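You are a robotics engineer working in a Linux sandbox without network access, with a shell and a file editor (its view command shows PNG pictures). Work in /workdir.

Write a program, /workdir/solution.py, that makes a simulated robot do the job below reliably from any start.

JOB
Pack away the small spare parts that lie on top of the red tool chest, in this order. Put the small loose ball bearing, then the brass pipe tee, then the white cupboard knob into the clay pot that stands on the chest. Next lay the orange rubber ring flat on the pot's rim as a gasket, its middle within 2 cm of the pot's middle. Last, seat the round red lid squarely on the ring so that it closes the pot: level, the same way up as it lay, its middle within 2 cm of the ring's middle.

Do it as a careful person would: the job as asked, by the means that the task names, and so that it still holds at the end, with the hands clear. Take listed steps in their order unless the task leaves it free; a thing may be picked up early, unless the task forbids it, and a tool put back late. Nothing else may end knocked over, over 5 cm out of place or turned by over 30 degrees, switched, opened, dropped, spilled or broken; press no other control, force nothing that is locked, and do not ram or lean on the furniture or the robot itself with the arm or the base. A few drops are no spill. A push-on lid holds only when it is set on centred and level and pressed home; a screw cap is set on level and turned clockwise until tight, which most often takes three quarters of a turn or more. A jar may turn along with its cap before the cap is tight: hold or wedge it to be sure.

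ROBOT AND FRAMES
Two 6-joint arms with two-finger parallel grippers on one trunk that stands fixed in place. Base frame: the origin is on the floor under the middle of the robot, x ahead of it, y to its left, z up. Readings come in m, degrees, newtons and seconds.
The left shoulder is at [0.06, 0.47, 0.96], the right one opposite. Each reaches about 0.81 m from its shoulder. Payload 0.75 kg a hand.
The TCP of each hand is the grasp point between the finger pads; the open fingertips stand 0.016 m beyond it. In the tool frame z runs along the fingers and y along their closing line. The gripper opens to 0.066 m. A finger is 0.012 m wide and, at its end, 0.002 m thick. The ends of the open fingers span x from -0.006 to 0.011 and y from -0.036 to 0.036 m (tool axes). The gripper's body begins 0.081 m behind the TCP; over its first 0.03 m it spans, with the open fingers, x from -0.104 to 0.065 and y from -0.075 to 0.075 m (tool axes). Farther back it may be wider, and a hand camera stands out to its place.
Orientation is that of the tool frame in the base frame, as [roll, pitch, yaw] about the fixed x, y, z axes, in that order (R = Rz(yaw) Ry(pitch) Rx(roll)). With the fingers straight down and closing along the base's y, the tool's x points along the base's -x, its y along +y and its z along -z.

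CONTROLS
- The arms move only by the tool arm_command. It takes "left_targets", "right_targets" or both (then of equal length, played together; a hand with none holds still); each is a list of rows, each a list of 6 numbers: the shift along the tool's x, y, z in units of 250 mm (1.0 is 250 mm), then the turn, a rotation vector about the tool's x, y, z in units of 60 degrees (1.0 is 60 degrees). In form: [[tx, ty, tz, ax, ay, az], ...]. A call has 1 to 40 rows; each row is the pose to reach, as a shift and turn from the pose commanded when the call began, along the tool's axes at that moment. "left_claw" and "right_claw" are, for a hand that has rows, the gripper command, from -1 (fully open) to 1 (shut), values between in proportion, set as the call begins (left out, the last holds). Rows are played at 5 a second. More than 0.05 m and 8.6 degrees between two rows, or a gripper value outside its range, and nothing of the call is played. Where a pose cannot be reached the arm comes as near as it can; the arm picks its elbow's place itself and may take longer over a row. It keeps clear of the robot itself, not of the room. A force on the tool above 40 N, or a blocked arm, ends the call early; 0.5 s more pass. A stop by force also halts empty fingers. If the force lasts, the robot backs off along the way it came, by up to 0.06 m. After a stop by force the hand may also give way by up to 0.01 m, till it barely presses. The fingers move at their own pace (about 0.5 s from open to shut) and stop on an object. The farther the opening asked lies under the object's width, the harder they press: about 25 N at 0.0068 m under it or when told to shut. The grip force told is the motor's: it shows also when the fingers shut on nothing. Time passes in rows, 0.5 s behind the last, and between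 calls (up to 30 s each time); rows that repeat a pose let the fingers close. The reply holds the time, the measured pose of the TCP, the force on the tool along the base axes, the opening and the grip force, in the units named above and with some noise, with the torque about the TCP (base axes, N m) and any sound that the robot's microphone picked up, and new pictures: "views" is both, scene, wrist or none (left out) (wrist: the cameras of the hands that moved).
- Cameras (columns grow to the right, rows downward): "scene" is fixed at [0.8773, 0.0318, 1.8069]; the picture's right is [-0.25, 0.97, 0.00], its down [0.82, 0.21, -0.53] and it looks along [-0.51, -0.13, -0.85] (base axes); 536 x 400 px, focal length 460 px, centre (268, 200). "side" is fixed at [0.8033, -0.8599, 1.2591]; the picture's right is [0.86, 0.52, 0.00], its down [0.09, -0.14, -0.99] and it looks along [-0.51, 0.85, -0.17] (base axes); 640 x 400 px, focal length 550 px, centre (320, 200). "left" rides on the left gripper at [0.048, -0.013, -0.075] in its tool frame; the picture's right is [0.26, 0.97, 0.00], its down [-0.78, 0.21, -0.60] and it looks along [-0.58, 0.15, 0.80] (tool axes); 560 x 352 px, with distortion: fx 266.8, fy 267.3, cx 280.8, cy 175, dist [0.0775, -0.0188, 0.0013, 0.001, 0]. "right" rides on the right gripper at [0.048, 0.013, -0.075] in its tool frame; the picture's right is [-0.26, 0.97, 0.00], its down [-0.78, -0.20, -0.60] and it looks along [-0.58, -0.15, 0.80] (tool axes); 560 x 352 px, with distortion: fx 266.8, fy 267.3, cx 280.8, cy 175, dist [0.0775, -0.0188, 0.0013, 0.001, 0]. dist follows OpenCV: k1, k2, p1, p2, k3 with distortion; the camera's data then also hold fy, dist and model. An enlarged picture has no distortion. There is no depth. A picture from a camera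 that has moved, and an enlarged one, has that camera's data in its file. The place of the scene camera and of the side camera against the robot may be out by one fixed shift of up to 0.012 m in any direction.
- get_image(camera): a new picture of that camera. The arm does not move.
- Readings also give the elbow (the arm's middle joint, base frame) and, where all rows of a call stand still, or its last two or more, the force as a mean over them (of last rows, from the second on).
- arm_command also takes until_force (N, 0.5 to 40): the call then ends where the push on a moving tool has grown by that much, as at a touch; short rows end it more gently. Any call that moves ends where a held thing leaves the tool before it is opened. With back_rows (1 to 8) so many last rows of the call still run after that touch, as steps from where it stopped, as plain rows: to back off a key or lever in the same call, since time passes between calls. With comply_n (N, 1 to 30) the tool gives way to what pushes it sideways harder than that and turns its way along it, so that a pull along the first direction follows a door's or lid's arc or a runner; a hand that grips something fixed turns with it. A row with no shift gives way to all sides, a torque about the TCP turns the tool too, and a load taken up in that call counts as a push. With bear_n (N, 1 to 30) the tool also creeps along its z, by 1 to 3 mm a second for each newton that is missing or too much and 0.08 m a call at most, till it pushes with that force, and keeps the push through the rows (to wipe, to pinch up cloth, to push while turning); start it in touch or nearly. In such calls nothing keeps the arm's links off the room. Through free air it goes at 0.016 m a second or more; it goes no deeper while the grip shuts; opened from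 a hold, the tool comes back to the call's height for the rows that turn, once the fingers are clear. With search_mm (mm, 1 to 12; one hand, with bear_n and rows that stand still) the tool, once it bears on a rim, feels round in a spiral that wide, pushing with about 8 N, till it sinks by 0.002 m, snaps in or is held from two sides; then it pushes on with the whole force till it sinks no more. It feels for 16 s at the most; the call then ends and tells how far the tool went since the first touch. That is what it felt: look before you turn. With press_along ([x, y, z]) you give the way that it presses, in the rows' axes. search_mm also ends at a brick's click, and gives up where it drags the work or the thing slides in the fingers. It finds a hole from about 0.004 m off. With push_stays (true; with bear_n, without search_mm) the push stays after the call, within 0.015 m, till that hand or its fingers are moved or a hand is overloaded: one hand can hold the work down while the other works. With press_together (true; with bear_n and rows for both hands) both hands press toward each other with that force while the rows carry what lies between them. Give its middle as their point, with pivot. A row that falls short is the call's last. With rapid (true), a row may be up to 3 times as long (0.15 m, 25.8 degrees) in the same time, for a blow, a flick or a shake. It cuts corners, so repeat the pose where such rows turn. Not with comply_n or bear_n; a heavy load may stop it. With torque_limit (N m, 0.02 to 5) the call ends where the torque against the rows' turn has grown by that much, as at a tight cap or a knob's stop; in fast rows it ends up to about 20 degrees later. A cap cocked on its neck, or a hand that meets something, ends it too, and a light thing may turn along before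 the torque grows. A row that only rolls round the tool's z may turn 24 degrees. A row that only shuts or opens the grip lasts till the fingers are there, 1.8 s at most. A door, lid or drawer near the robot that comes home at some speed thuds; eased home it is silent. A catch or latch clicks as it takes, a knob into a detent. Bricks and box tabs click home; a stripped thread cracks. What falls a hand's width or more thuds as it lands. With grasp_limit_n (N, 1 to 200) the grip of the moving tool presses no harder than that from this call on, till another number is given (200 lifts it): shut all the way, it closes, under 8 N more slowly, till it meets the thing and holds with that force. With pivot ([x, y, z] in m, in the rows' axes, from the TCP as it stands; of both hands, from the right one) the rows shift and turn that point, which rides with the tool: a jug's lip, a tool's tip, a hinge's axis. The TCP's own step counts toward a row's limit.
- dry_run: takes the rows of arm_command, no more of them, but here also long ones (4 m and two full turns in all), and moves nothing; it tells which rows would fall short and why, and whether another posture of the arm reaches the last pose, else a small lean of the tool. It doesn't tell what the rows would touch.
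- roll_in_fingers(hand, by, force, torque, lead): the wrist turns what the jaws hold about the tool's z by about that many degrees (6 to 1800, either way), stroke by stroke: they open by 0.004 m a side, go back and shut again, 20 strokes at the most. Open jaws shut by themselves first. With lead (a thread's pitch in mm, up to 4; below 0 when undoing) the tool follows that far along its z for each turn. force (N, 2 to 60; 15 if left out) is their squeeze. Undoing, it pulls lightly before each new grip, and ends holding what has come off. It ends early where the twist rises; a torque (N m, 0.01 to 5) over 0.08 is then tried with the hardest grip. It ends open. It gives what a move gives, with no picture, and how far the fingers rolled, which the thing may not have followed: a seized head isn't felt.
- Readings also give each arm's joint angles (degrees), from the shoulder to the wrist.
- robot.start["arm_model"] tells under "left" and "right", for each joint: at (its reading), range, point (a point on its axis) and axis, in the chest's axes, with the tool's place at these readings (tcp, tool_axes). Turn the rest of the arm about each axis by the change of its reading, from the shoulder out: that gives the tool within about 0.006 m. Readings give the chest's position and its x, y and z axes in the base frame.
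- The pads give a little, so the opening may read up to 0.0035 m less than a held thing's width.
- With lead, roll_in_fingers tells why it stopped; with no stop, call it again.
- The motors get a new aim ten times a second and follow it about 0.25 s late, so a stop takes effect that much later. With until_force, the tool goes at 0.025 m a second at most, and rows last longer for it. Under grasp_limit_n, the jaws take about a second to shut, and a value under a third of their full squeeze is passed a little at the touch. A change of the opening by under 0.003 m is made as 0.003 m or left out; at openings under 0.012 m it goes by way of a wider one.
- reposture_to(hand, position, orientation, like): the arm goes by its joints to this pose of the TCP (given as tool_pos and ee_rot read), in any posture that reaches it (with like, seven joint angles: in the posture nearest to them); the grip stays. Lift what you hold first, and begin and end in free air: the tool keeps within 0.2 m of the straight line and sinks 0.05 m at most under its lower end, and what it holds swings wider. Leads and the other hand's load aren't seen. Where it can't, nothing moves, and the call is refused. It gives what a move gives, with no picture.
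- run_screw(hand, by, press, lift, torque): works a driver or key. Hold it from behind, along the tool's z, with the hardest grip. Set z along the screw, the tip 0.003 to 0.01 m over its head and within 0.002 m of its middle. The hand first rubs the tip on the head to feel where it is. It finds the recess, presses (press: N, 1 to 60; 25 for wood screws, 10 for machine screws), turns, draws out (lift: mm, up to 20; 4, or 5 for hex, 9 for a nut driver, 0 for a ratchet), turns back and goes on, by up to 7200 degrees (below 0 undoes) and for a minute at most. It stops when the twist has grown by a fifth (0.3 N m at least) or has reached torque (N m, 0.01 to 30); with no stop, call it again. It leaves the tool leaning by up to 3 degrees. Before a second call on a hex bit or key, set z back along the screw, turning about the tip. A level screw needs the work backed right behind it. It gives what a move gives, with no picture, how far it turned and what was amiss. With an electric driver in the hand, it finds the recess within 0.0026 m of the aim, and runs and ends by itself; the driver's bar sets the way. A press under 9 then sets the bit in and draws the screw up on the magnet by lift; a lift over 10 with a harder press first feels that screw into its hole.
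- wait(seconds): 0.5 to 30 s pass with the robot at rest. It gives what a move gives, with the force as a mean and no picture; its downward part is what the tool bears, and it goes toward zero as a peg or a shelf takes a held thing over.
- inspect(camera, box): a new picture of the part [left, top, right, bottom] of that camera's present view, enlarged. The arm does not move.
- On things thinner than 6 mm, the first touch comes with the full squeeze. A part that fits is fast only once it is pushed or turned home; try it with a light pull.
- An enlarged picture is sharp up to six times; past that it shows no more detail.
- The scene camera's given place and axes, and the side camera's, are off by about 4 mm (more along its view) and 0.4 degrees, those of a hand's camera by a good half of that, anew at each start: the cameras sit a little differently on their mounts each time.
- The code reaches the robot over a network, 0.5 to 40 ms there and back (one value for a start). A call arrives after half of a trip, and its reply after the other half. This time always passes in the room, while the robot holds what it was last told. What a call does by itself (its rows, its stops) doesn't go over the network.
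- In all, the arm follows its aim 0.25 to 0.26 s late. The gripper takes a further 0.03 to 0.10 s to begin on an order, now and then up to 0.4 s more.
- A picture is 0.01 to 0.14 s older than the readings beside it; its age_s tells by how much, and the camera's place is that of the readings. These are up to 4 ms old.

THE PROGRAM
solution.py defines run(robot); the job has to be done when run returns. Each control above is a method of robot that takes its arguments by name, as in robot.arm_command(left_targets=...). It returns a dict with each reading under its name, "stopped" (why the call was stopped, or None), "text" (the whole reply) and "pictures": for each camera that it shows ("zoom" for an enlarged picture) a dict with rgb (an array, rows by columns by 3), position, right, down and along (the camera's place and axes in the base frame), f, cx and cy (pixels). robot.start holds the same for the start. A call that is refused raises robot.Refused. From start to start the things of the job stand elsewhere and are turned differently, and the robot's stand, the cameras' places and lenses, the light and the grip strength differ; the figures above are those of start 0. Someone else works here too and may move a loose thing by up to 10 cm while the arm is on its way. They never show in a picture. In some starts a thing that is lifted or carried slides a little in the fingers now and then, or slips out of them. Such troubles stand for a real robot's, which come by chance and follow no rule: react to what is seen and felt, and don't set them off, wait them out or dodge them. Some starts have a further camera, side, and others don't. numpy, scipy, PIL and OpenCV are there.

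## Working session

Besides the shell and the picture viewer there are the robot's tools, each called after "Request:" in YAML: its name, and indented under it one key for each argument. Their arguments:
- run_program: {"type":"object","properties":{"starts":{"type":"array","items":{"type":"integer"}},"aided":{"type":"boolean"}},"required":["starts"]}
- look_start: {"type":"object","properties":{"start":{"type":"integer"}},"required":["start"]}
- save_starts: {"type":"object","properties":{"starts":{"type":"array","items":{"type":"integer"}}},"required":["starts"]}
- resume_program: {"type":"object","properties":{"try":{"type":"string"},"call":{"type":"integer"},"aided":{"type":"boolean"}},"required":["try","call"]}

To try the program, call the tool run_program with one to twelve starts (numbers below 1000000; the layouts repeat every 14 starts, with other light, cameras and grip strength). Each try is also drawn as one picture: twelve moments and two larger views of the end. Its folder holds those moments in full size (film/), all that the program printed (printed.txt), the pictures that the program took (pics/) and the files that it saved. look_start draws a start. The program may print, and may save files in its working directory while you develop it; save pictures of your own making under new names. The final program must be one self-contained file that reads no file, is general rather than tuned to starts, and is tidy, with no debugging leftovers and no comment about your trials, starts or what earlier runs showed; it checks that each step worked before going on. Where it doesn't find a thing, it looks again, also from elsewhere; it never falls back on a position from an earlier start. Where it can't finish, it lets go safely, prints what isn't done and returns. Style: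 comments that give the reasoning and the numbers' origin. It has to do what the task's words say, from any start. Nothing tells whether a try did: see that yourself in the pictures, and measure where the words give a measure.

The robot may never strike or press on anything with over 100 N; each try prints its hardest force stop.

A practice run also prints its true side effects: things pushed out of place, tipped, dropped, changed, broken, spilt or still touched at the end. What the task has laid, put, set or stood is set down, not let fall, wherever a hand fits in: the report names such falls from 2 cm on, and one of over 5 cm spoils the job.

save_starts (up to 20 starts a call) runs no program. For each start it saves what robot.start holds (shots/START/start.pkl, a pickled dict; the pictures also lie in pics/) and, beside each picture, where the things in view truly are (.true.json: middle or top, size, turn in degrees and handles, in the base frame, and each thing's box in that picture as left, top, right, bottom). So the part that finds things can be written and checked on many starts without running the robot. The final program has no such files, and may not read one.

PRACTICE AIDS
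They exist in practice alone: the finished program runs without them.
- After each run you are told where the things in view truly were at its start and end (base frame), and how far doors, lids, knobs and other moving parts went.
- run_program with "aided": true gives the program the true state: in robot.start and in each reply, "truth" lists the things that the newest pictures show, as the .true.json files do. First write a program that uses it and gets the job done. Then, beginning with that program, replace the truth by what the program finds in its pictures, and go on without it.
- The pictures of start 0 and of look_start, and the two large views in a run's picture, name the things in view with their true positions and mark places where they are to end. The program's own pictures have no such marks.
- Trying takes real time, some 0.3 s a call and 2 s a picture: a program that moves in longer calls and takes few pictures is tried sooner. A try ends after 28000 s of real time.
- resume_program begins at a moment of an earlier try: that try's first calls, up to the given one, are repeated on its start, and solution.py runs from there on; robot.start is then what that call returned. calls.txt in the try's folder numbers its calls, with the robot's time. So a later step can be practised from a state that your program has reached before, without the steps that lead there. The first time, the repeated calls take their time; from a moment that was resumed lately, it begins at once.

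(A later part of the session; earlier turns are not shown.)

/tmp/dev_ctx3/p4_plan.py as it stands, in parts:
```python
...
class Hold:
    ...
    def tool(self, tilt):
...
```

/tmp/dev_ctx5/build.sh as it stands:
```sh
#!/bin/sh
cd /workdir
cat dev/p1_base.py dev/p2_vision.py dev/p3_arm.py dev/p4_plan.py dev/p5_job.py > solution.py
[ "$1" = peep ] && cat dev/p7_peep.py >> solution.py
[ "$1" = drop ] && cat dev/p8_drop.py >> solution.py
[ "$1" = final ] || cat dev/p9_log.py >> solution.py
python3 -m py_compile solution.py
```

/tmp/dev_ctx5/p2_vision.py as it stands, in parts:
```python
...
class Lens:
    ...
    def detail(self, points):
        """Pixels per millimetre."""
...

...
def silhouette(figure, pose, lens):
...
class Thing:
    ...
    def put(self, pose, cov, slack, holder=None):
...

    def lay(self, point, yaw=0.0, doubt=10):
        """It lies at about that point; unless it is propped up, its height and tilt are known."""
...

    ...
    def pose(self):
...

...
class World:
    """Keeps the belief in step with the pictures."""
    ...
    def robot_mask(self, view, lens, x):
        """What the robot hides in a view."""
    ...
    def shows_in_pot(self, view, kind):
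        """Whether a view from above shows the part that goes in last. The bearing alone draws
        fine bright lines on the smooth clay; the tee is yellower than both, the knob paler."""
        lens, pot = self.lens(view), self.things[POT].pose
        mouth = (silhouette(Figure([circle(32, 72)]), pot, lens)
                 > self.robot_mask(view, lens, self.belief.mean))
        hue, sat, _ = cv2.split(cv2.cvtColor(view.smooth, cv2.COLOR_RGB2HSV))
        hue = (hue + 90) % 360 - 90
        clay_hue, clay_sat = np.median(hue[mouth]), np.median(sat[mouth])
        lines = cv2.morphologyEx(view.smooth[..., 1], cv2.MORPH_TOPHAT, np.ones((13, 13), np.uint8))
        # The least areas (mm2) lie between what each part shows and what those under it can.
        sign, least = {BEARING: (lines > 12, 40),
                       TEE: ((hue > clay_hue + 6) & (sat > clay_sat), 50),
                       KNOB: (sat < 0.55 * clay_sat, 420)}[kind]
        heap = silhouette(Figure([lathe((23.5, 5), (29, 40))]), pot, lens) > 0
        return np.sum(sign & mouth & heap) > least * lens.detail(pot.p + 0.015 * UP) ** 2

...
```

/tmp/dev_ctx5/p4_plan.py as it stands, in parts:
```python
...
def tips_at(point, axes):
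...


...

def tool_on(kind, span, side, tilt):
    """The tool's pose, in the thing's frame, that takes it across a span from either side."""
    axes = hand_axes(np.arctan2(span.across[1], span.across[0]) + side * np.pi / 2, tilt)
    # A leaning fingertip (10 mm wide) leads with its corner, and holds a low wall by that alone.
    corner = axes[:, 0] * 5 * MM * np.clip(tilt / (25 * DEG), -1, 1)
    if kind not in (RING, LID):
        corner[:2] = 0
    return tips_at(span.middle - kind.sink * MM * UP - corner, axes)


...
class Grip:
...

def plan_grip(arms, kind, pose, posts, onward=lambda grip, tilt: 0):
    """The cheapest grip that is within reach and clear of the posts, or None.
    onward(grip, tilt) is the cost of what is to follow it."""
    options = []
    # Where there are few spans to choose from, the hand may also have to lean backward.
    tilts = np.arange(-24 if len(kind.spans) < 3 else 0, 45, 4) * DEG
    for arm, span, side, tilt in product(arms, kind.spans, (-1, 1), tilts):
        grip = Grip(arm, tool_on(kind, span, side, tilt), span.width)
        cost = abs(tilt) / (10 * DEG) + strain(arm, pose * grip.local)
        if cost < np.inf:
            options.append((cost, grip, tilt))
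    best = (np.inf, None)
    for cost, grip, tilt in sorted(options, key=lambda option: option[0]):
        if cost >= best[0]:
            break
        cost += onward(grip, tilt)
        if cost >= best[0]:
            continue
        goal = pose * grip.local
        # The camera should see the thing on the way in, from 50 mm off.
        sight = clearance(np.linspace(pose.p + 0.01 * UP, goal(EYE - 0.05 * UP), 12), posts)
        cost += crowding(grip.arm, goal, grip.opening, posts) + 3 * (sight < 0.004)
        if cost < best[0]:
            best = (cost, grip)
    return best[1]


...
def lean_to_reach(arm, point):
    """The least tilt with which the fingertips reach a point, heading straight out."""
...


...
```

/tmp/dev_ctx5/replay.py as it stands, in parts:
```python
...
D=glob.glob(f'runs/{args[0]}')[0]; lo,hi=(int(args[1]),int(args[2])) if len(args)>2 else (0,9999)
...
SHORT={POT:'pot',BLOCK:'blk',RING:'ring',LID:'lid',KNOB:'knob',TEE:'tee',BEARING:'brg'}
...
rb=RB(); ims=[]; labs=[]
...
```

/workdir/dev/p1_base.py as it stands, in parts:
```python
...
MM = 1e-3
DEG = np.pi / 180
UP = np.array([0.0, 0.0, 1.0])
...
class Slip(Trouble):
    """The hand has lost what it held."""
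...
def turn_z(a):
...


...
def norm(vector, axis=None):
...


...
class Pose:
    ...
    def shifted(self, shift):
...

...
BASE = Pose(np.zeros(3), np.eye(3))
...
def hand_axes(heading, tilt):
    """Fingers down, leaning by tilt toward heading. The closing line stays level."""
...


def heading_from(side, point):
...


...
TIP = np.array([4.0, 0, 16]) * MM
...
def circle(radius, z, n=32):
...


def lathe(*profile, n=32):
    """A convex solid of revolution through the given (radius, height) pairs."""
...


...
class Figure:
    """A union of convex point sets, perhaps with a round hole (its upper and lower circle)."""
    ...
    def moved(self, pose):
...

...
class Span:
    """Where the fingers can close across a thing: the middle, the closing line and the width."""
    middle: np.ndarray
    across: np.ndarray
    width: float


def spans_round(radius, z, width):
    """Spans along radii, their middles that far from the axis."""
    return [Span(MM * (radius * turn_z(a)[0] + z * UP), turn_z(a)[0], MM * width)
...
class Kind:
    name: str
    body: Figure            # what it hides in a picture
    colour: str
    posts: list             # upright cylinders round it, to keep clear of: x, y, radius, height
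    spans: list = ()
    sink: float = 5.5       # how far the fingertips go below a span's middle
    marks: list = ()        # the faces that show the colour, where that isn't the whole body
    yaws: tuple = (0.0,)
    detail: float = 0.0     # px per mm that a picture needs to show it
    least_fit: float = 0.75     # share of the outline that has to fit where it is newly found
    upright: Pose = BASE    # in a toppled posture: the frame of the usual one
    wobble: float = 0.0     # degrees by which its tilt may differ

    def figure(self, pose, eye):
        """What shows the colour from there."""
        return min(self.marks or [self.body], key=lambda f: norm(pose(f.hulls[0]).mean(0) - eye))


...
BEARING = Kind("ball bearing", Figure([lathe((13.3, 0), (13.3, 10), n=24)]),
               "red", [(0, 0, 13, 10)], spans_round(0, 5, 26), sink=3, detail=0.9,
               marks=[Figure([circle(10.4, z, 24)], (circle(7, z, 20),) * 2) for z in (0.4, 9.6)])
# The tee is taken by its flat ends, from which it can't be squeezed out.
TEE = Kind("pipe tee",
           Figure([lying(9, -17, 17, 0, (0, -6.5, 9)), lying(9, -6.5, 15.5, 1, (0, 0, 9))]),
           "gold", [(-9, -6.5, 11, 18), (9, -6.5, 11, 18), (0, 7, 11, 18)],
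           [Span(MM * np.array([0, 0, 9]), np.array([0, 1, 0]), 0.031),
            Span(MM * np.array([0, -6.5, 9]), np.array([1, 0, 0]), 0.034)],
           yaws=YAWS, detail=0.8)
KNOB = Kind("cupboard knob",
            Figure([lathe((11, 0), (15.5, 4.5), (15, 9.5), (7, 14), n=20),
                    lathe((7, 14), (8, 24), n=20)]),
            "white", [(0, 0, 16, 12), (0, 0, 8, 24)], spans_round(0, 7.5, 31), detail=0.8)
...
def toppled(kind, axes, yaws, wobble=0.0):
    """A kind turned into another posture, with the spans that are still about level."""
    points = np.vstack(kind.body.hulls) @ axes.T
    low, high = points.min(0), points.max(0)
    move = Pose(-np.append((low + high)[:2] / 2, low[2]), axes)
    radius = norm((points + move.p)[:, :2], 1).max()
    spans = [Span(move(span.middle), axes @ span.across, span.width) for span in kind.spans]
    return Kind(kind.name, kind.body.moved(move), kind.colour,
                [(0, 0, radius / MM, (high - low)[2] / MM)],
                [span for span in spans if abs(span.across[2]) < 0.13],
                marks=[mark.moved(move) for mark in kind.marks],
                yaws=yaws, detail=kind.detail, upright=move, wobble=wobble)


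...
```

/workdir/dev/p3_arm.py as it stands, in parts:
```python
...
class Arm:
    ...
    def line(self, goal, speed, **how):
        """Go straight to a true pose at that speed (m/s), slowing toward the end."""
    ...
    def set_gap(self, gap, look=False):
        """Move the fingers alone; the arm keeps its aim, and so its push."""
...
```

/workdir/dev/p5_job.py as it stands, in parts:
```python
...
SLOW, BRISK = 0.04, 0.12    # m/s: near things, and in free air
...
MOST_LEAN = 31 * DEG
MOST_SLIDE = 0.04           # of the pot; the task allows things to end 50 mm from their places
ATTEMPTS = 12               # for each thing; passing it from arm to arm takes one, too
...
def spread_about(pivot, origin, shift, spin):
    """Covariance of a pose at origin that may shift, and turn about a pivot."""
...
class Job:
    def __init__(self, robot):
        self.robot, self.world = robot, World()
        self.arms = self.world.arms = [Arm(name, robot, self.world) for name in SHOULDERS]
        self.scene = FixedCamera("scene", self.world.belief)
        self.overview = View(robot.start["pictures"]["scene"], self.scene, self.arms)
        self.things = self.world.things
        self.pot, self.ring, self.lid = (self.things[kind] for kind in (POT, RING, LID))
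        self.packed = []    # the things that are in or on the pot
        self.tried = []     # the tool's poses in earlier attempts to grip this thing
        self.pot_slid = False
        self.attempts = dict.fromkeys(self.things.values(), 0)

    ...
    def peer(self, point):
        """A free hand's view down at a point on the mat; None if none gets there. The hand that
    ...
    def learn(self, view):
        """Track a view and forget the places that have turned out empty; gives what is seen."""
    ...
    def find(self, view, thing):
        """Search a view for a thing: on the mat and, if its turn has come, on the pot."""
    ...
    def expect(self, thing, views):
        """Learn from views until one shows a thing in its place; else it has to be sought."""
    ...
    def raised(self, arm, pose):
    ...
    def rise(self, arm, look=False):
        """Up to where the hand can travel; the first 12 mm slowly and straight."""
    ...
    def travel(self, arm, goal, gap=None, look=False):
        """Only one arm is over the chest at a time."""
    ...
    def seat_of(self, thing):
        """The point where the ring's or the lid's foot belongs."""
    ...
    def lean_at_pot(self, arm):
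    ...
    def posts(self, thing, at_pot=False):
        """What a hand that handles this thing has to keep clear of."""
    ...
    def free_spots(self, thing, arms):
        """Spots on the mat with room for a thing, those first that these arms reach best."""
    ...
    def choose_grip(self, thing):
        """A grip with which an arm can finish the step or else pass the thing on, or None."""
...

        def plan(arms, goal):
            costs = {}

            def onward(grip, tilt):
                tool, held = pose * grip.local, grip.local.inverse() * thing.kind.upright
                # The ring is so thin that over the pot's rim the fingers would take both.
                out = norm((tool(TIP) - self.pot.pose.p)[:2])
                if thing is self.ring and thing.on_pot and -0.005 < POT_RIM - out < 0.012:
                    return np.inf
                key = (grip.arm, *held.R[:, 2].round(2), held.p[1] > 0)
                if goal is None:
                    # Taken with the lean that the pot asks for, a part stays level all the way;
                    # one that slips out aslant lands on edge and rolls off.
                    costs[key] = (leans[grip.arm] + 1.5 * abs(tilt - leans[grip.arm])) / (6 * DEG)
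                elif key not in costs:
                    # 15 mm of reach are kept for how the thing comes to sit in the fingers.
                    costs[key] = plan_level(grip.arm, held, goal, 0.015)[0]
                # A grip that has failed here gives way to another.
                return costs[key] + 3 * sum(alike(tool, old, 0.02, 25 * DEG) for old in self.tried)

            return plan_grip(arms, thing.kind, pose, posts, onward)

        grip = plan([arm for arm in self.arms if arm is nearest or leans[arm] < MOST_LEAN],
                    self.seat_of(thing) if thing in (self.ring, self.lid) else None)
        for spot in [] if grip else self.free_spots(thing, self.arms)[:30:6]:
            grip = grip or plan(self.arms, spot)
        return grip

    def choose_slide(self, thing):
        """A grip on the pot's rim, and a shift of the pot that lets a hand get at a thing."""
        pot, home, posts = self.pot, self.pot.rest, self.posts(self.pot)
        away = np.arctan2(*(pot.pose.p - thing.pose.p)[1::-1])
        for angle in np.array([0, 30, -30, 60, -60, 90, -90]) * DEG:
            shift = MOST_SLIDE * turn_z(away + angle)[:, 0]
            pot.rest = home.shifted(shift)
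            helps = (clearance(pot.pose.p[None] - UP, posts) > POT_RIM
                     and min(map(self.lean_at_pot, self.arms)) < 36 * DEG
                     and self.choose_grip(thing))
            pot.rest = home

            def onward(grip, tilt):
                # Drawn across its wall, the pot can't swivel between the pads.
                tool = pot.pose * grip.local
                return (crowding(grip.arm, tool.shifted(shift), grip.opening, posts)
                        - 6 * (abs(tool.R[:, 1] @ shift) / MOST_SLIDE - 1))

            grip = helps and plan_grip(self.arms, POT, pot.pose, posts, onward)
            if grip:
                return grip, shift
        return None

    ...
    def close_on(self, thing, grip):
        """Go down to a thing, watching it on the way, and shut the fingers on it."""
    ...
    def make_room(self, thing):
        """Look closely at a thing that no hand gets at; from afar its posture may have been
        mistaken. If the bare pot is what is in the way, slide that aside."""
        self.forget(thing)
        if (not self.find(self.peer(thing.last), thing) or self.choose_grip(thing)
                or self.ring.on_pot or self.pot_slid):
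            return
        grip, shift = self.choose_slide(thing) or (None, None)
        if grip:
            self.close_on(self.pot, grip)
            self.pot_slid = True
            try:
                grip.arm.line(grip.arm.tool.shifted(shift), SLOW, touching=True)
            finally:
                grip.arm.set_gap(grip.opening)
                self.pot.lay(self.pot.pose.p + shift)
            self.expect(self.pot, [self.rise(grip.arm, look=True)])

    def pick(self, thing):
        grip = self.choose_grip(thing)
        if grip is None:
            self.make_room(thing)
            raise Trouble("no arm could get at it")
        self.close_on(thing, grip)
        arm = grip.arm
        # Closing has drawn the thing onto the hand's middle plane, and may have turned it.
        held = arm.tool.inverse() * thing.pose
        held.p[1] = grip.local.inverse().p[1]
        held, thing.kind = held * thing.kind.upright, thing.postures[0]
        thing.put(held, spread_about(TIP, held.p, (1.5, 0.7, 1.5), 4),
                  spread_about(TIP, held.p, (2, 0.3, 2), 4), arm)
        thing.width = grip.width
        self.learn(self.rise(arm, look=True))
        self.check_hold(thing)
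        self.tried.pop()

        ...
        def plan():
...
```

View /tmp/a.png

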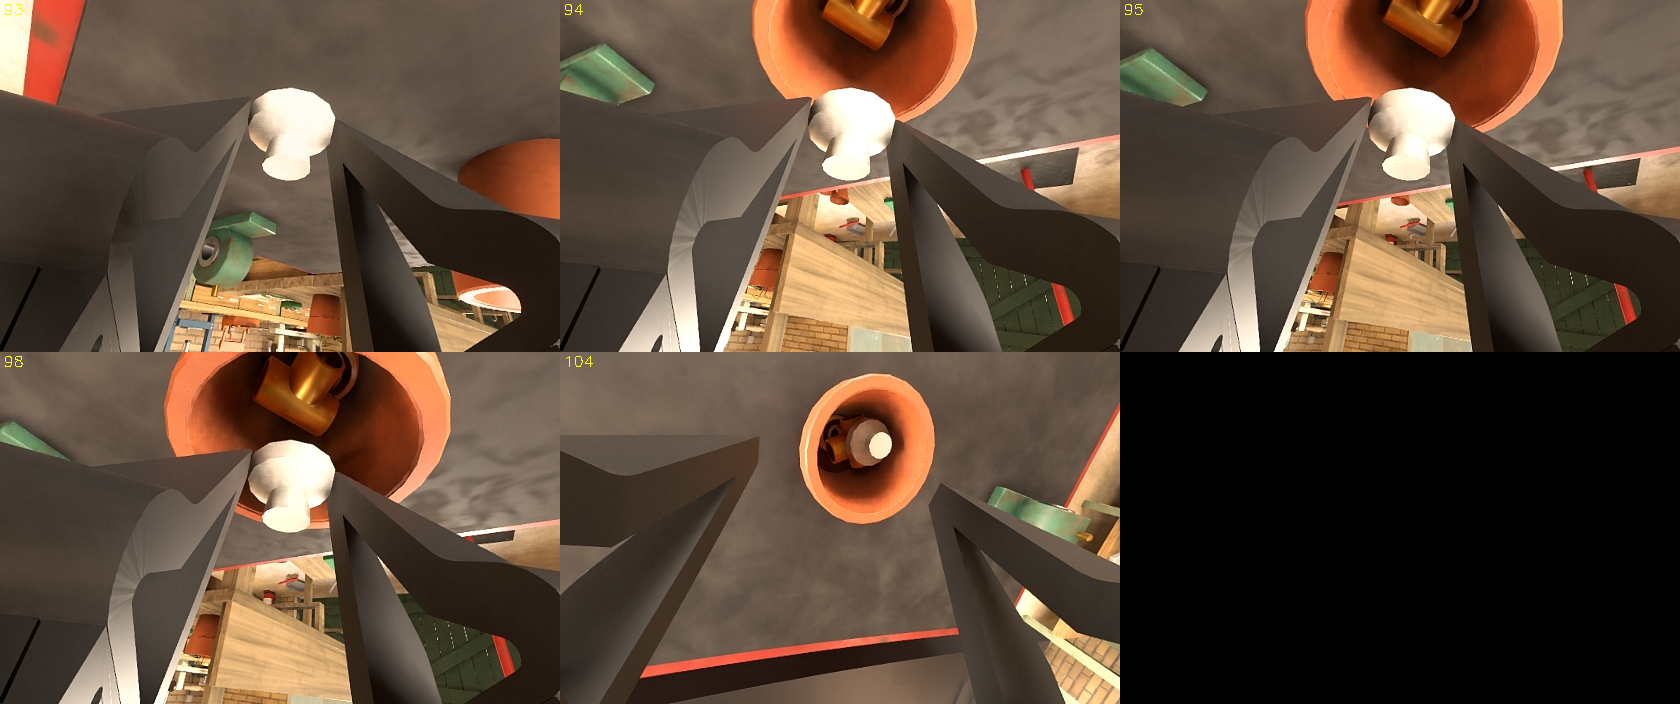

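```bash
cd /workdir; diff dev/replay.py dev/replay_h.py; cat > /tmp/hook.py <<'E'
_sip=World.shows_in_pot
def sip(self,view,kind):
    r=_sip(self,view,kind)
    lens, pot = self.lens(view), self.things[POT].pose
    mouth = (silhouette(Figure([circle(32, 72)]), pot, lens) > self.robot_mask(view, lens, self.belief.mean))
    hue, sat, val = cv2.split(cv2.cvtColor(view.smooth, cv2.COLOR_RGB2HSV))
    cs=np.median(sat[mouth]); cs2=np.percentile(sat[mouth],70); heap = silhouette(Figure([lathe((23.5, 5), (29, 40))]), pot, lens) > 0
    d=lens.detail(pot.p + 0.015 * UP) ** 2
    print('SIP',D[5:],rb.i,SHORT[kind],r,*[int(np.sum((sat<t*cs)&mouth&heap)/d) for t in (.55,.65,.72,.8)],'|',*[int(np.sum((sat<t*cs2)&mouth&heap&(val>40))/d) for t in (.55,.65,.72,.8)],round(float(cs),2))
    return r
World.shows_in_pot=sip
E
ls runs | grep -E "^(012|014|015)" | xargs -P2 -I{} sh -c 'python3 dev/replay_h.py {} -q | grep SIP > /tmp/sip_{}.txt' ; cat /tmp/sip_0*.txt | sort -k4,4 -k6,6n | awk '$4!="brg" || $7>100'
```

```text
75a76
> exec(open("/tmp/hook.py").read())
SIP 014_start107 23 brg True 45 127 179 232 | 52 134 190 245 0.81
SIP 014_start102 37 brg True 70 107 134 185 | 74 112 139 198 0.8
SIP 015_start66 23 brg True 83 140 176 222 | 87 143 179 228 0.84
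SIP 014_start100 23 brg True 84 180 232 284 | 106 198 244 314 0.82
SIP 015_start69 43 brg True 101 176 224 310 | 109 188 233 354 0.82
SIP 014_start103 34 brg True 134 177 212 242 | 140 185 216 250 0.79
SIP 014_start106 24 brg True 150 171 184 207 | 153 172 188 212 0.77
SIP 014_start108 26 brg True 153 195 233 280 | 156 202 240 293 0.8
SIP 015_start70 43 brg True 185 256 344 449 | 195 292 376 513 0.81
SIP 014_start105 23 brg True 189 229 262 302 | 190 230 264 303 0.79
SIP 014_start101 25 brg True 231 307 353 440 | 243 318 354 452 0.86
SIP 014_start111 36 brg True 293 322 341 372 | 295 322 340 378 0.78
SIP 015_start66 104 knob False 287 540 812 895 | 365 796 884 937 0.8
SIP 014_start101 84 knob True 468 806 927 994 | 548 854 950 1042 0.82
SIP 015_start71 100 knob True 709 853 999 1050 | 736 940 1010 1122 0.8
SIP 015_start69 81 knob True 770 881 958 1030 | 801 923 984 1064 0.75
SIP 014_start110 61 knob True 778 951 1011 1084 | 801 964 1027 1095 0.77
SIP 014_start109 64 knob True 781 985 1032 1076 | 806 992 1039 1086 0.79
SIP 015_start67 78 knob True 820 915 954 1003 | 862 924 963 1017 0.77
SIP 014_start102 76 knob True 854 965 1047 1196 | 869 980 1066 1237 0.77
SIP 014_start100 81 knob True 863 995 1035 1080 | 883 1009 1045 1091 0.77
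SIP 014_start104 61 knob True 889 982 1051 1112 | 913 1014 1072 1138 0.81
SIP 014_start111 76 knob True 914 959 985 1020 | 928 970 1005 1038 0.71
SIP 014_start108 64 knob True 917 955 1014 1076 | 923 978 1037 1094 0.75
SIP 015_start70 83 knob True 922 1016 1065 1123 | 942 1035 1075 1151 0.78
SIP 014_start105 63 knob True 947 1000 1044 1090 | 951 1010 1054 1107 0.74
SIP 015_start68 75 knob True 992 1051 1074 1101 | 1013 1061 1085 1105 0.74
SIP 014_start103 72 knob True 1016 1097 1154 1201 | 1030 1113 1168 1217 0.73
SIP 014_start106 64 knob True 1033 1164 1221 1284 | 1076 1197 1250 1349 0.72
SIP 014_start100 63 tee True 0 0 2 27 | 0 0 8 31 0.81
SIP 014_start101 65 tee True 0 2 5 38 | 0 2 5 75 0.86
SIP 014_start104 41 tee True 0 0 22 95 | 0 0 40 118 0.85
SIP 015_start66 83 tee True 0 0 0 0 | 0 0 0 2 0.88
SIP 015_start68 43 tee True 0 0 5 23 | 0 0 8 31 0.82
SIP 015_start71 81 tee True 0 0 0 14 | 0 0 2 50 0.84
SIP 014_start108 45 tee True 9 39 58 108 | 12 40 67 123 0.81
SIP 015_start67 56 tee True 11 50 76 109 | 17 56 84 114 0.83
SIP 014_start102 57 tee True 29 67 98 143 | 35 74 110 157 0.8
SIP 015_start70 64 tee True 42 72 104 180 | 45 84 129 206 0.83
SIP 014_start109 43 tee True 47 87 125 172 | 49 93 129 177 0.81
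SIP 014_start111 55 tee True 53 71 114 216 | 55 76 125 244 0.78
SIP 014_start105 44 tee True 54 92 128 202 | 58 94 131 210 0.8
SIP 015_start69 62 tee True 56 99 132 219 | 64 106 150 265 0.83
SIP 014_start110 42 tee True 81 121 155 190 | 87 129 161 198 0.83
SIP 014_start106 45 tee True 117 139 153 212 | 119 144 159 248 0.77
SIP 014_start103 53 tee True 126 146 167 183 | 135 150 170 187 0.79Traceback (most recent call last):
  File "/workdir/dev/replay_h.py", line 76, in <module>
    exec(open("/tmp/hook.py").read())
    ~~~~^^^^^^^^^^^^^^^^^^^^^^^^^^^^^
  File "<string>", line 1, in <module>
AttributeError: type object 'World' has no attribute 'shows_in_pot'
Traceback (most recent call last):
  File "/workdir/dev/replay_h.py", line 76, in <module>
    exec(open("/tmp/hook.py").read())
    ~~~~^^^^^^^^^^^^^^^^^^^^^^^^^^^^^
  File "<string>", line 1, in <module>
AttributeError: type object 'World' has no attribute 'shows_in_pot'
Traceback (most recent call last):
  File "/workdir/dev/replay_h.py", line 76, in <module>
    exec(open("/tmp/hook.py").read())
    ~~~~^^^^^^^^^^^^^^^^^^^^^^^^^^^^^
  File "<string>", line 1, in <module>
AttributeError: type object 'World' has no attribute 'shows_in_pot'
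Traceback (most recent call last):
  File "/workdir/dev/replay_h.py", line 76, in <module>
    exec(open("/tmp/hook.py").read())
    ~~~~^^^^^^^^^^^^^^^^^^^^^^^^^^^^^
  File "<string>", line 1, in <module>
AttributeError: type object 'World' has no attribute 'shows_in_pot'
Traceback (most recent call last):
  File "/workdir/dev/replay_h.py", line 76, in <module>
    exec(open("/tmp/hook.py").read())
    ~~~~^^^^^^^^^^^^^^^^^^^^^^^^^^^^^
  File "<string>", line 1, in <module>
AttributeError: type object 'World' has no attribute 'shows_in_pot'
Traceback (most recent call last):
  File "/workdir/dev/replay_h.py", line 76, in <module>
    exec(open("/tmp/hook.py").read())
    ~~~~^^^^^^^^^^^^^^^^^^^^^^^^^^^^^
  File "<string>", line 1, in <module>
AttributeError: type object 'World' has no attribute 'shows_in_pot'
Traceback (most recent call last):
  File "/workdir/dev/replay_h.py", line 76, in <module>
    exec(open("/tmp/hook.py").read())
    ~~~~^^^^^^^^^^^^^^^^^^^^^^^^^^^^^
  File "<string>", line 1, in <module>
AttributeError: type object 'World' has no attribute 'shows_in_pot'
Traceback (most recent call last):
  File "/workdir/dev/replay_h.py", line 76, in <module>
    exec(open("/tmp/hook.py").read())
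    ~~~~^^^^^^^^^^^^^^^^^^^^^^^^^^^^^
  File "<string>", line 1, in <module>
AttributeError: type object 'World' has no attribute 'shows_in_pot'
Traceback (most recent call last):
  File "/workdir/dev/replay_h.py", line 76, in <module>
    exec(open("/tmp/hook.py").read())
    ~~~~^^^^^^^^^^^^^^^^^^^^^^^^^^^^^
  File "<string>", line 1, in <module>
AttributeError: type object 'World' has no attribute 'shows_in_pot'
Traceback (most recent call last):
  File "/workdir/dev/replay_h.py", line 76, in <module>
    exec(open("/tmp/hook.py").read())
    ~~~~^^^^^^^^^^^^^^^^^^^^^^^^^^^^^
  File "<string>", line 1, in <module>
AttributeError: type object 'World' has no attribute 'shows_in_pot'
Traceback (most recent call last):
  File "/workdir/dev/replay_h.py", line 76, in <module>
    exec(open("/tmp/hook.py").read())
    ~~~~^^^^^^^^^^^^^^^^^^^^^^^^^^^^^
  File "<string>", line 1, in <module>
AttributeError: type object 'World' has no attribute 'shows_in_pot'
Traceback (most recent call last):
  File "/workdir/dev/replay_h.py", line 76, in <module>
    exec(open("/tmp/hook.py").read())
    ~~~~^^^^^^^^^^^^^^^^^^^^^^^^^^^^^
  File "<string>", line 1, in <module>
AttributeError: type object 'World' has no attribute 'shows_in_pot'
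```

```bash
cd /workdir; python3 - <<'E'
import sys; sys.path.insert(0,'dev'); from sub import sub
sub('p2_vision.py','(sat < 0.55 * clay_sat, 420)','(sat < 0.72 * clay_sat, 550)')
sub('p5_job.py','MOST_SLIDE = 0.04           # of the pot; the task allows things to end 50 mm from their places','SLIDE = 0.035               # the pot may be slid that far; the task allows 50 mm',
'shift = MOST_SLIDE *','shift = SLIDE *','/ MOST_SLIDE','/ SLIDE')
E
cat > dev/p7_peep.py <<'E'


# test of the recovery: lets the parts fall beside the pot
ORDER = (BEARING, TEE, KNOB)
_carry, _DROPS = Job.carry, []
def _prop(job, thing, plan, check):
    arm = thing.holder
    if thing not in _DROPS and job.lean_at_pot(arm) <= max(MOST_LEAN, min(map(job.lean_at_pot, job.arms))):
        _DROPS.append(thing)
        rng = np.random.default_rng(int(abs(arm.robot.start['right_tool_pos'][0]) * 1e4 + abs(arm.robot.start['left_tool_pos'][0]) * 1e5) + len(_DROPS))
        for _ in range(30):
            d, a = rng.uniform(.054, .064), rng.uniform(-1.3, 1.3)
            spot = job.pot.pose.p + d * turn_z(a)[:, 0] + .09 * UP
            lean = lean_to_reach(arm, spot)
            if lean < 40 * DEG:
                job.travel(arm, job.raised(arm, tips_at(spot, hand_axes(heading_from(arm.name, spot), lean))))
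                try: arm.set_gap(thing.width + .012)
                except Slip: pass
                raise Slip(f'test drop at {d * 1e3:.0f} {a / DEG:.0f}')
    return _carry(job, thing, plan, check)
Job.carry = _prop
E
dev/build.sh peep;  python3 dev/testnear.py 24 tee
```

```text
pipe tee 48:23.12/24 54:22.17/24 60:24.09/24 66:22.04/24 75:22.03/24 0.3s
```

Request:
run_program:
  starts: [72,73,74,75,76,77]
  aided: true

```text
start 72: the program ran to its end; ended at 226 s after 96 calls; force stops 0; side effects: none; picture: runs/016_start72/film.png
truly, at the start (base frame, m): ball bearing middle [0.441, -0.097, 0.903], turned -115.0 degrees; clay pot middle [0.499, 0.043, 0.934], turned -176.0 degrees; pipe tee middle [0.491, -0.124, 0.907], turned -87.0 degrees; cupboard knob middle [0.459, -0.04, 0.91], turned 139.0 degrees; rubber jar ring middle [0.414, 0.162, 0.899], turned -1.0 degrees; spare jar lid middle [0.468, 0.271, 0.903], turned 7.0 degrees; bearing block middle [0.45, -0.22, 0.935], turned -98.0 degrees; tool chest spanners drawer middle [0.453, 0.02, 0.817], slid to 0.0 (shut 0.0, open 0.304)
truly, at the end (base frame, m): ball bearing middle [0.498, 0.016, 0.909], turned 54.0 degrees; clay pot middle [0.493, 0.021, 0.934], turned 171.0 degrees; pipe tee middle [0.617, 0.002, 0.915], turned 172.0 degrees; cupboard knob middle [0.459, -0.04, 0.91], turned 139.0 degrees; rubber jar ring middle [0.414, 0.162, 0.899], turned -1.0 degrees; spare jar lid middle [0.468, 0.271, 0.903], turned 7.0 degrees
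truly, parts that move: tool chest spanners drawer slides from 0 (shut) to 304 (open) mm: 0 at the start, 0 to 0 on the way, 0 at the end
ball bearing: test drop at 61 52
ball bearing: no arm could get at it
pipe tee: test drop at 55 -22
pipe tee: no arm could get at it
pipe tee: no arm could get at it
pipe tee: no arm could get at it
pipe tee: no arm could get at it
pipe tee: no arm could get at it
pipe tee: no arm could get at it
pipe tee: no arm could get at it
pipe tee: no arm could get at it
pipe tee: no arm could get at it
pipe tee: no arm could get at it
pipe tee: no arm could get at it
Stopping: the pipe tee could not be put in its place.
Not in place: pipe tee, cupboard knob
calls 97 real 438 cpu 53

start 73: the program ran to its end; ended at 580 s after 274 calls; force stops 0; side effects: none; picture: runs/016_start73/film.png
truly, at the start (base frame, m): ball bearing middle [0.358, -0.133, 0.903], turned 122.0 degrees; clay pot middle [0.495, 0.047, 0.934], turned 49.0 degrees; pipe tee middle [0.475, -0.044, 0.907], turned 140.0 degrees; cupboard knob middle [0.374, 0.018, 0.91], turned -157.0 degrees; rubber jar ring middle [0.534, 0.238, 0.899], turned 6.0 degrees; spare jar lid middle [0.328, 0.256, 0.903], turned 172.0 degrees; bearing block middle [0.463, -0.22, 0.935], turned -98.0 degrees; tool chest spanners drawer middle [0.453, 0.02, 0.817], slid to 0.0 (shut 0.0, open 0.304)
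truly, at the end (base frame, m): ball bearing middle [0.499, 0.04, 0.909], turned 109.0 degrees; clay pot middle [0.494, 0.047, 0.934], turned 49.0 degrees; pipe tee middle [0.496, 0.05, 0.923], turned 162.0 degrees; cupboard knob middle [0.622, -0.005, 0.911], turned -61.0 degrees; rubber jar ring middle [0.534, 0.238, 0.899], turned 6.0 degrees; spare jar lid middle [0.328, 0.256, 0.903], turned 172.0 degrees
truly, parts that move: tool chest spanners drawer slides from 0 (shut) to 304 (open) mm: 0 at the start, 0 to 0 on the way, 0 at the end; tool chest sockets drawer slides from 0 (shut) to 304 (open) mm: 0 at the start, 0 to 0 on the way, 0 at the end; tool chest drivers drawer slides from 0 (shut) to 304 (open) mm: 0 at the start, 0 to 0 on the way, 0 at the end; tool chest pliers drawer slides from 0 (shut) to 304 (open) mm: 0 at the start, 0 to 0 on the way, 0 at the end
ball bearing: test drop at 64 -66
pipe tee: test drop at 55 38
cupboard knob: test drop at 55 -18
cupboard knob: no arm could get at it
cupboard knob: no arm could get at it
cupboard knob: no arm could get at it
cupboard knob: no arm could get at it
cupboard knob: no arm could get at it
cupboard knob: no arm could get at it
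cupboard knob: no arm could get at it
cupboard knob: no arm could get at it
cupboard knob: no arm could get at it
cupboard knob: no arm could get at it
cupboard knob: no arm could get at it
Stopping: the cupboard knob could not be put in its place.
Not in place: cupboard knob
calls 275 real 1212 cpu 238

start 74: the program ran to its end; ended at 431 s after 171 calls; force stops 3, the hardest at 40 N; side effects: none; picture: runs/016_start74/film.png
truly, at the start (base frame, m): ball bearing middle [0.319, -0.038, 0.903], turned 69.0 degrees; clay pot middle [0.504, 0.082, 0.934], turned 92.0 degrees; pipe tee middle [0.472, -0.01, 0.907], turned 96.0 degrees; cupboard knob middle [0.383, -0.033, 0.91], turned 54.0 degrees; rubber jar ring middle [0.639, 0.214, 0.899], turned 55.0 degrees; spare jar lid middle [0.464, 0.366, 0.903], turned 167.0 degrees; bearing block middle [0.484, -0.12, 0.935], turned -98.0 degrees; tool chest spanners drawer middle [0.453, 0.12, 0.817], slid to 0.0 (shut 0.0, open 0.304); tool chest sockets drawer middle [0.45, 0.12, 0.747], slid to 0.0 (shut 0.0, open 0.304)
truly, at the end (base frame, m): ball bearing middle [0.461, 0.083, 0.909], turned 50.0 degrees; clay pot middle [0.461, 0.082, 0.934], turned 100.0 degrees; pipe tee middle [0.461, 0.076, 0.923], turned -38.0 degrees; cupboard knob middle [0.455, 0.089, 0.945], turned 69.0 degrees; rubber jar ring middle [0.639, 0.214, 0.899], turned 55.0 degrees; spare jar lid middle [0.464, 0.366, 0.903], turned 167.0 degrees
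truly, parts that move: tool chest spanners drawer slides from 0 (shut) to 304 (open) mm: 0 at the start, 0 to 0 on the way, 0 at the end; tool chest sockets drawer slides from 0 (shut) to 304 (open) mm: 0 at the start, 0 to 0 on the way, 0 at the end; tool chest drivers drawer slides from 0 (shut) to 304 (open) mm: 0 at the start, 0 to 0 on the way, 0 at the end; tool chest pliers drawer slides from 0 (shut) to 304 (open) mm: 0 at the start, 0 to 0 on the way, 0 at the end
ball bearing: test drop at 60 5
ball bearing: no arm could get at it
ball bearing: no arm could get at it
pipe tee: no arm could get at it
pipe tee: no arm could get at it
pipe tee: no arm could get at it
pipe tee: it lies otherwise than the grip was planned for
pipe tee: test drop at 61 12
cupboard knob: test drop at 58 23
The three parts are in the pot, and ring and lid close it.
calls 172 real 791 cpu 42

start 75: the program ran to its end; ended at 297 s after 101 calls; force stops 0; side effects: none; picture: runs/016_start75/film.png
truly, at the start (base frame, m): ball bearing middle [0.334, -0.124, 0.903], turned 2.0 degrees; clay pot middle [0.483, 0.048, 0.934], turned 61.0 degrees; pipe tee middle [0.446, -0.069, 0.907], turned -36.0 degrees; cupboard knob middle [0.384, 0.046, 0.91], turned -116.0 degrees; rubber jar ring middle [0.502, 0.192, 0.899], turned -123.0 degrees; spare jar lid middle [0.383, 0.193, 0.903], turned 50.0 degrees; bearing block middle [0.355, -0.22, 0.935], turned -98.0 degrees; tool chest spanners drawer middle [0.453, 0.02, 0.817], slid to 0.0 (shut 0.0, open 0.304)
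truly, at the end (base frame, m): ball bearing middle [0.518, 0.028, 0.912], turned 61.0 degrees; clay pot middle [0.483, 0.048, 0.934], turned 61.0 degrees; pipe tee middle [0.446, -0.069, 0.907], turned -36.0 degrees; cupboard knob middle [0.384, 0.046, 0.91], turned -116.0 degrees; rubber jar ring middle [0.502, 0.192, 0.899], turned -123.0 degrees; spare jar lid middle [0.383, 0.193, 0.903], turned 50.0 degrees
truly, parts that move: tool chest spanners drawer slides from 0 (shut) to 304 (open) mm: 0 at the start, 0 to 0 on the way, 0 at the end; tool chest sockets drawer slides from 0 (shut) to 304 (open) mm: 0 at the start, 0 to 0 on the way, 0 at the end; tool chest drivers drawer slides from 0 (shut) to 304 (open) mm: 0 at the start, 0 to 0 on the way, 0 at the end
ball bearing: test drop at 62 -39
ball bearing: no arm could get at it
ball bearing: no arm could get at it
ball bearing: no arm could get at it
ball bearing: no arm could get at it
ball bearing: no arm could get at it
ball bearing: no arm could get at it
ball bearing: no arm could get at it
ball bearing: no arm could get at it
ball bearing: no arm could get at it
ball bearing: no arm could get at it
ball bearing: no arm could get at it
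Stopping: the ball bearing could not be put in its place.
Not in place: ball bearing, pipe tee, cupboard knob
calls 102 real 585 cpu 68

start 76: the program ran to its end; ended at 285 s after 129 calls; force stops 0; side effects: none; picture: runs/016_start76/film.png
truly, at the start (base frame, m): ball bearing middle [0.323, -0.148, 0.903], turned 8.0 degrees; clay pot middle [0.486, -0.06, 0.934], turned 90.0 degrees; pipe tee middle [0.477, -0.145, 0.907], turned -46.0 degrees; cupboard knob middle [0.416, -0.186, 0.91], turned 115.0 degrees; rubber jar ring middle [0.529, 0.202, 0.899], turned -110.0 degrees; spare jar lid middle [0.413, 0.164, 0.903], turned 53.0 degrees; bearing block middle [0.466, -0.32, 0.935], turned -98.0 degrees; tool chest spanners drawer middle [0.453, -0.08, 0.817], slid to 0.0 (shut 0.0, open 0.304); tool chest sockets drawer middle [0.45, -0.08, 0.747], slid to 0.0 (shut 0.0, open 0.304)
truly, at the end (base frame, m): ball bearing middle [0.463, -0.041, 0.909], turned -112.0 degrees; clay pot middle [0.457, -0.045, 0.934], turned 97.0 degrees; pipe tee middle [0.448, -0.044, 0.923], turned 41.0 degrees; cupboard knob middle [0.472, -0.035, 0.942], turned 107.0 degrees; rubber jar ring middle [0.529, 0.202, 0.899], turned -110.0 degrees; spare jar lid middle [0.413, 0.164, 0.903], turned 53.0 degrees; bearing block middle [0.466, -0.32, 0.935], turned -98.0 degrees
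truly, parts that move: tool chest spanners drawer slides from 0 (shut) to 304 (open) mm: 0 at the start, 0 to 0 on the way, 0 at the end; tool chest sockets drawer slides from 0 (shut) to 304 (open) mm: 0 at the start, 0 to 0 on the way, 0 at the end; tool chest drivers drawer slides from 0 (shut) to 304 (open) mm: 0 at the start, 0 to 0 on the way, 0 at the end; tool chest pliers drawer slides from 0 (shut) to 304 (open) mm: 0 at the start, 0 to 0 on the way, 0 at the end; tool chest clamps drawer slides from 0 (shut) to 304 (open) mm: 0 at the start, 0 to 0 on the way, 0 at the end
ball bearing: test drop at 59 -22
ball bearing: no arm could get at it
pipe tee: test drop at 63 1
cupboard knob: test drop at 56 2
The three parts are in the pot, and ring and lid close it.
calls 130 real 518 cpu 21

start 77: the program ran to its end; ended at 384 s after 159 calls; force stops 5, the hardest at 40 N; side effects: none; picture: runs/016_start77/film.png
truly, at the start (base frame, m): ball bearing middle [0.474, -0.167, 0.903], turned -81.0 degrees; clay pot middle [0.521, -0.052, 0.934], turned -122.0 degrees; pipe tee middle [0.551, -0.169, 0.907], turned 6.0 degrees; cupboard knob middle [0.436, -0.07, 0.91], turned -106.0 degrees; rubber jar ring middle [0.664, 0.21, 0.899], turned -131.0 degrees; spare jar lid middle [0.415, 0.169, 0.903], turned 97.0 degrees; bearing block middle [0.54, -0.27, 0.935], turned -98.0 degrees; tool chest spanners drawer middle [0.503, -0.03, 0.817], slid to 0.0 (shut 0.0, open 0.304)
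truly, at the end (base frame, m): ball bearing middle [0.506, -0.08, 0.909], turned -92.0 degrees; clay pot middle [0.503, -0.083, 0.934], turned -123.0 degrees; pipe tee middle [0.493, -0.09, 0.929], turned -48.0 degrees; cupboard knob middle [0.598, 0.017, 0.911], turned -110.0 degrees; rubber jar ring middle [0.664, 0.21, 0.899], turned -131.0 degrees; spare jar lid middle [0.415, 0.169, 0.903], turned 97.0 degrees
truly, parts that move: tool chest spanners drawer slides from 0 (shut) to 304 (open) mm: 0 at the start, 0 to 0 on the way, 0 at the end
ball bearing: test drop at 61 17
ball bearing: no arm could get at it
pipe tee: test drop at 57 -45
pipe tee: no arm could get at it
cupboard knob: test drop at 55 41
cupboard knob: no arm could get at it
cupboard knob: no arm could get at it
cupboard knob: no arm could get at it
cupboard knob: no arm could get at it
cupboard knob: no arm could get at it
cupboard knob: no arm could get at it
cupboard knob: no arm could get at it
cupboard knob: no arm could get at it
cupboard knob: no arm could get at it
cupboard knob: no arm could get at it
cupboard knob: no arm could get at it
Stopping: the cupboard knob could not be put in its place.
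Not in place: cupboard knob
calls 160 real 724 cpu 51
```

```bash
cd /workdir; python3 - <<'E'
import sys; sys.path.insert(0,'dev'); from sub import sub
sub('p1_base.py',
'''"red", [(0, 0, 13, 10)], spans_round(0, 5, 26), sink=3, detail=0.9,
''','''"red", [(0, 0, 13, 10)], spans_round(0, 5, 26) + [Span(5 * MM * UP, UP, 0.010)],
               sink=3, detail=0.9,
''',
'''    """A kind turned into another posture, with the spans that are still about level."""''','''    """A kind turned into another posture."""''',
'''                [(0, 0, radius / MM, (high - low)[2] / MM)],
                [span for span in spans if abs(span.across[2]) < 0.13],
                marks=[mark.moved(move) for mark in kind.marks],
                yaws=yaws, detail=kind.detail, upright=move, wobble=wobble)''',
'''                [(0, 0, radius / MM, (high - low)[2] / MM)], spans,
                marks=[mark.moved(move) for mark in kind.marks], yaws=yaws, detail=kind.detail,
                settled=move if wobble else BASE, wobble=wobble)''',
'''    upright: Pose = BASE    # in a toppled posture: the frame of the usual one
    wobble: float = 0.0     # degrees by which its tilt may differ
''','''    settled: Pose = BASE    # in a propped posture: the frame of the usual one
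    wobble: float = 0.0     # in a propped posture: degrees by which its tilt may differ
''')
sub('p4_plan.py',
'''def tool_on(kind, span, side, tilt):
    """The tool's pose, in the thing's frame, that takes it across a span from either side."""
    axes = hand_axes(np.arctan2(span.across[1], span.across[0]) + side * np.pi / 2, tilt)
''','''def tool_on(kind, span, bearing, tilt):
    """The tool's pose, in the thing's frame, that takes a span, heading at an angle to it."""
    axes = hand_axes(np.arctan2(span.across[1], span.across[0]) + bearing, tilt)
'''.replace('bearing','angle'),
'''    width: float

    @property
    def opening''','''    width: float
    skew: float     # of the closing line against the span; closing turns the thing by that

    @property
    def opening''',
'''def plan_grip(arms, kind, pose, posts, onward=lambda grip, tilt: 0):''','''def plan_grip(arms, kind, pose, posts, onward=lambda grip, tilt: 0, skew=0.0):''',
'''    # Where there are few spans to choose from, the hand may also have to lean backward.
    tilts = np.arange(-24 if len(kind.spans) < 3 else 0, 45, 4) * DEG
    for arm, span, side, tilt in product(arms, kind.spans, (-1, 1), tilts):
        grip = Grip(arm, tool_on(kind, span, side, tilt), span.width)
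''','''    spans = [span for span in kind.spans if abs(span.across[2]) < np.sin(8 * DEG)]
    angles = {side * np.pi / 2 + way * skew for side in (-1, 1) for way in (-1, 1)}
    # Where there are few spans to choose from, the hand may also have to lean backward.
    tilts = np.arange(-24 if len(spans) < 4 else 0, 49, 4) * DEG
    for arm, span, angle, tilt in product(arms, spans, angles, tilts):
        grip = Grip(arm, tool_on(kind, span, angle, tilt), span.width, skew)
''')
sub('p5_job.py',
'''        def plan(arms, goal):''','''        def plan(arms, goal, skew):''',
'thing.kind.upright\n                # The ring','thing.kind.settled\n                # The ring',
'''posts, onward)

        grip = plan([arm for arm in self.arms if arm is nearest or leans[arm] < MOST_LEAN],
                    self.seat_of(thing) if thing in (self.ring, self.lid) else None)
        for spot in [] if grip else self.free_spots(thing, self.arms)[:30:6]:
            grip = grip or plan(self.arms, spot)
        return grip
''','''posts, onward, skew)

        def plans():
            able = [arm for arm in self.arms if arm is nearest or leans[arm] < MOST_LEAN]
            top = thing in (self.ring, self.lid)
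            # As a last resort a small part is taken askew.
            for skew in np.array([0] if top else [0, 20, 40]) * DEG:
                yield plan(able, self.seat_of(thing) if top else None, skew)
                for spot in self.free_spots(thing, self.arms)[:30:6]:
                    yield plan(self.arms, spot, skew)

        return next(filter(None, plans()), None)
''',
'''        held, thing.kind = held * thing.kind.upright, thing.postures[0]
        thing.put(held, spread_about(TIP, held.p, (1.5, 0.7, 1.5), 4),
''','''        if thing.kind.wobble:
            held, thing.kind = held * thing.kind.settled, thing.postures[0]
        thing.put(held, spread_about(TIP, held.p, (1.5, 0.7, 1.5), 4 + 0.5 * grip.skew / DEG),
''',
'''        pot, home, posts = self.pot, self.pot.rest, self.posts(self.pot)
''','''        pot, rest, posts = self.pot, self.pot.rest, self.posts(self.pot)
''',
'''            shift = SLIDE * turn_z(away + angle)[:, 0]
            pot.rest = home.shifted(shift)
''','''            shift = SLIDE * turn_z(away + angle)[:, 0] - self.pot_slid
            pot.rest = rest.shifted(shift)
''','pot.rest = home\n','pot.rest = rest\n',
'''- 6 * (abs(tool.R[:, 1] @ shift) / SLIDE - 1))''','''+ 6 * (1 - abs(tool.R[:, 1] @ shift) / norm(shift)))''',
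'''        if (not self.find(self.peer(thing.last), thing) or self.choose_grip(thing)
                or self.ring.on_pot or self.pot_slid):
            return
        grip, shift = self.choose_slide(thing) or (None, None)
        if grip:
            self.close_on(self.pot, grip)
            self.pot_slid = True
            try:
                grip.arm.line(grip.arm.tool.shifted(shift), SLOW, touching=True)
            finally:
                grip.arm.set_gap(grip.opening)
                self.pot.lay(self.pot.pose.p + shift)
            self.expect(self.pot, [self.rise(grip.arm, look=True)])
''','''        found = self.find(self.peer(thing.last), thing)
        slide = found and not (self.ring.on_pot or self.choose_grip(thing)) and (
            self.choose_slide(thing))
        if not slide:
            return
        grip, shift = slide
        arm, start = grip.arm, self.pot.pose.p
        self.close_on(self.pot, grip)
        try:
            arm.line(arm.tool.shifted(shift), SLOW, touching=True)
        finally:
            arm.set_gap(grip.opening)
        self.pot.lay(start + shift)
        self.learn(self.rise(arm, look=True))
        self.pot_slid += self.pot.last - start
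''',
'self.pot_slid = False','self.pot_slid = np.zeros(3)')
E
grep -n "upright" dev/p[1-5]*.py; dev/build.sh peep; sed -n '/def choose_slide/,/def pick/p' dev/p5_job.py
```

```text
dev/p1_base.py:248:    posts: list             # upright cylinders round it, to keep clear of: x, y, radius, height
    def choose_slide(self, thing):
        """A grip on the pot's rim, and a shift of the pot that lets a hand get at a thing."""
        pot, rest, posts = self.pot, self.pot.rest, self.posts(self.pot)
        away = np.arctan2(*(pot.pose.p - thing.pose.p)[1::-1])
        for angle in np.array([0, 30, -30, 60, -60, 90, -90]) * DEG:
            shift = SLIDE * turn_z(away + angle)[:, 0] - self.pot_slid
            pot.rest = rest.shifted(shift)
            helps = (clearance(pot.pose.p[None] - UP, posts) > POT_RIM
                     and min(map(self.lean_at_pot, self.arms)) < 36 * DEG
                     and self.choose_grip(thing))
            pot.rest = rest

            def onward(grip, tilt):
                # Drawn across its wall, the pot can't swivel between the pads.
                tool = pot.pose * grip.local
                return (crowding(grip.arm, tool.shifted(shift), grip.opening, posts)
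                        + 6 * (1 - abs(tool.R[:, 1] @ shift) / norm(shift)))

            grip = helps and plan_grip(self.arms, POT, pot.pose, posts, onward)
            if grip:
                return grip, shift
        return None

    # ------------------------------------------------------------ steps

    def prepare(self):
        """Park, learn how the hands' cameras sit, and find the mat and the things on it."""
        for arm in self.arms:
            for tilt in (0, -12, 12):
                pose = parking(arm)
                pose = Pose(pose.p, pose.R @ turn_y(tilt * DEG))
                if self.world.fit_fingers(self.cruise(arm, pose, FULL_GAP, look=True)):
                    break
        if not (self.world.mat or any(self.world.find_mat(self.look()) for _ in range(3))):
            raise GiveUp("the chest's top is not in view")
        self.locate(list(self.things.values()))

    def close_on(self, thing, grip):
        """Go down to a thing, watching it on the way, and shut the fingers on it."""
        arm, planned, posture = grip.arm, thing.pose, thing.kind
        self.tried.append(planned * grip.local)

        def goal(back=0.0):
            return drawn_back(arm, thing.pose * grip.local, back)

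        def check(view):
            """Someone may have moved it meanwhile; then this view is the first to search."""
            if thing not in self.learn(view):
                self.forget(thing)
                if not (self.find(view, thing) or self.find(self.zoom(thing.last, 0.11), thing)):
                    raise Trouble("it is not seen where it was")
            if thing.kind is not posture or not alike(thing.pose, planned, 0.02, 15 * DEG):
                raise Trouble("it lies otherwise than the grip was planned for")

        check(self.travel(arm, hover(arm, goal()), FULL_GAP, look=True))
        if arm.tool(TIP)[2] > goal(0.06)(TIP)[2]:
            check(arm.line(goal(0.05), BRISK, look=True))
        check(arm.line(goal(0.028), SLOW, gap=grip.opening, look=True))
        arm.arrive(goal(0.012), SLOW)
        if thing.kind is RING and not thing.on_pot:
            # Its wall is 3 mm high, so the tips have to be right down on the mat.
            arm.bear_down(goal(), SLOW)
        else:
            arm.sink_to(goal(), SLOW)
        if arm.tool(TIP)[2] - goal()(TIP)[2] > 0.005:
            self.forget(thing)
            raise Trouble("the fingers do not get down beside it")
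        arm.set_gap(0)
        # The pads give, so the gap reads up to 3.5 mm less than the width.
        if not -0.005 < arm.gap - grip.width < 0.003:
            arm.set_gap(grip.opening)
            self.forget(thing)
            raise Trouble("the fingers missed it")

    def make_room(self, thing):
        """Look closely at a thing that no hand gets at; from afar its posture may have been
        mistaken. If the bare pot is what is in the way, slide that aside."""
        self.forget(thing)
        found = self.find(self.peer(thing.last), thing)
        slide = found and not (self.ring.on_pot or self.choose_grip(thing)) and (
            self.choose_slide(thing))
        if not slide:
            return
        grip, shift = slide
        arm, start = grip.arm, self.pot.pose.p
        self.close_on(self.pot, grip)
        try:
            arm.line(arm.tool.shifted(shift), SLOW, touching=True)
        finally:
            arm.set_gap(grip.opening)
        self.pot.lay(start + shift)
        self.learn(self.rise(arm, look=True))
        self.pot_slid += self.pot.last - start

    def pick(self, thing):
```

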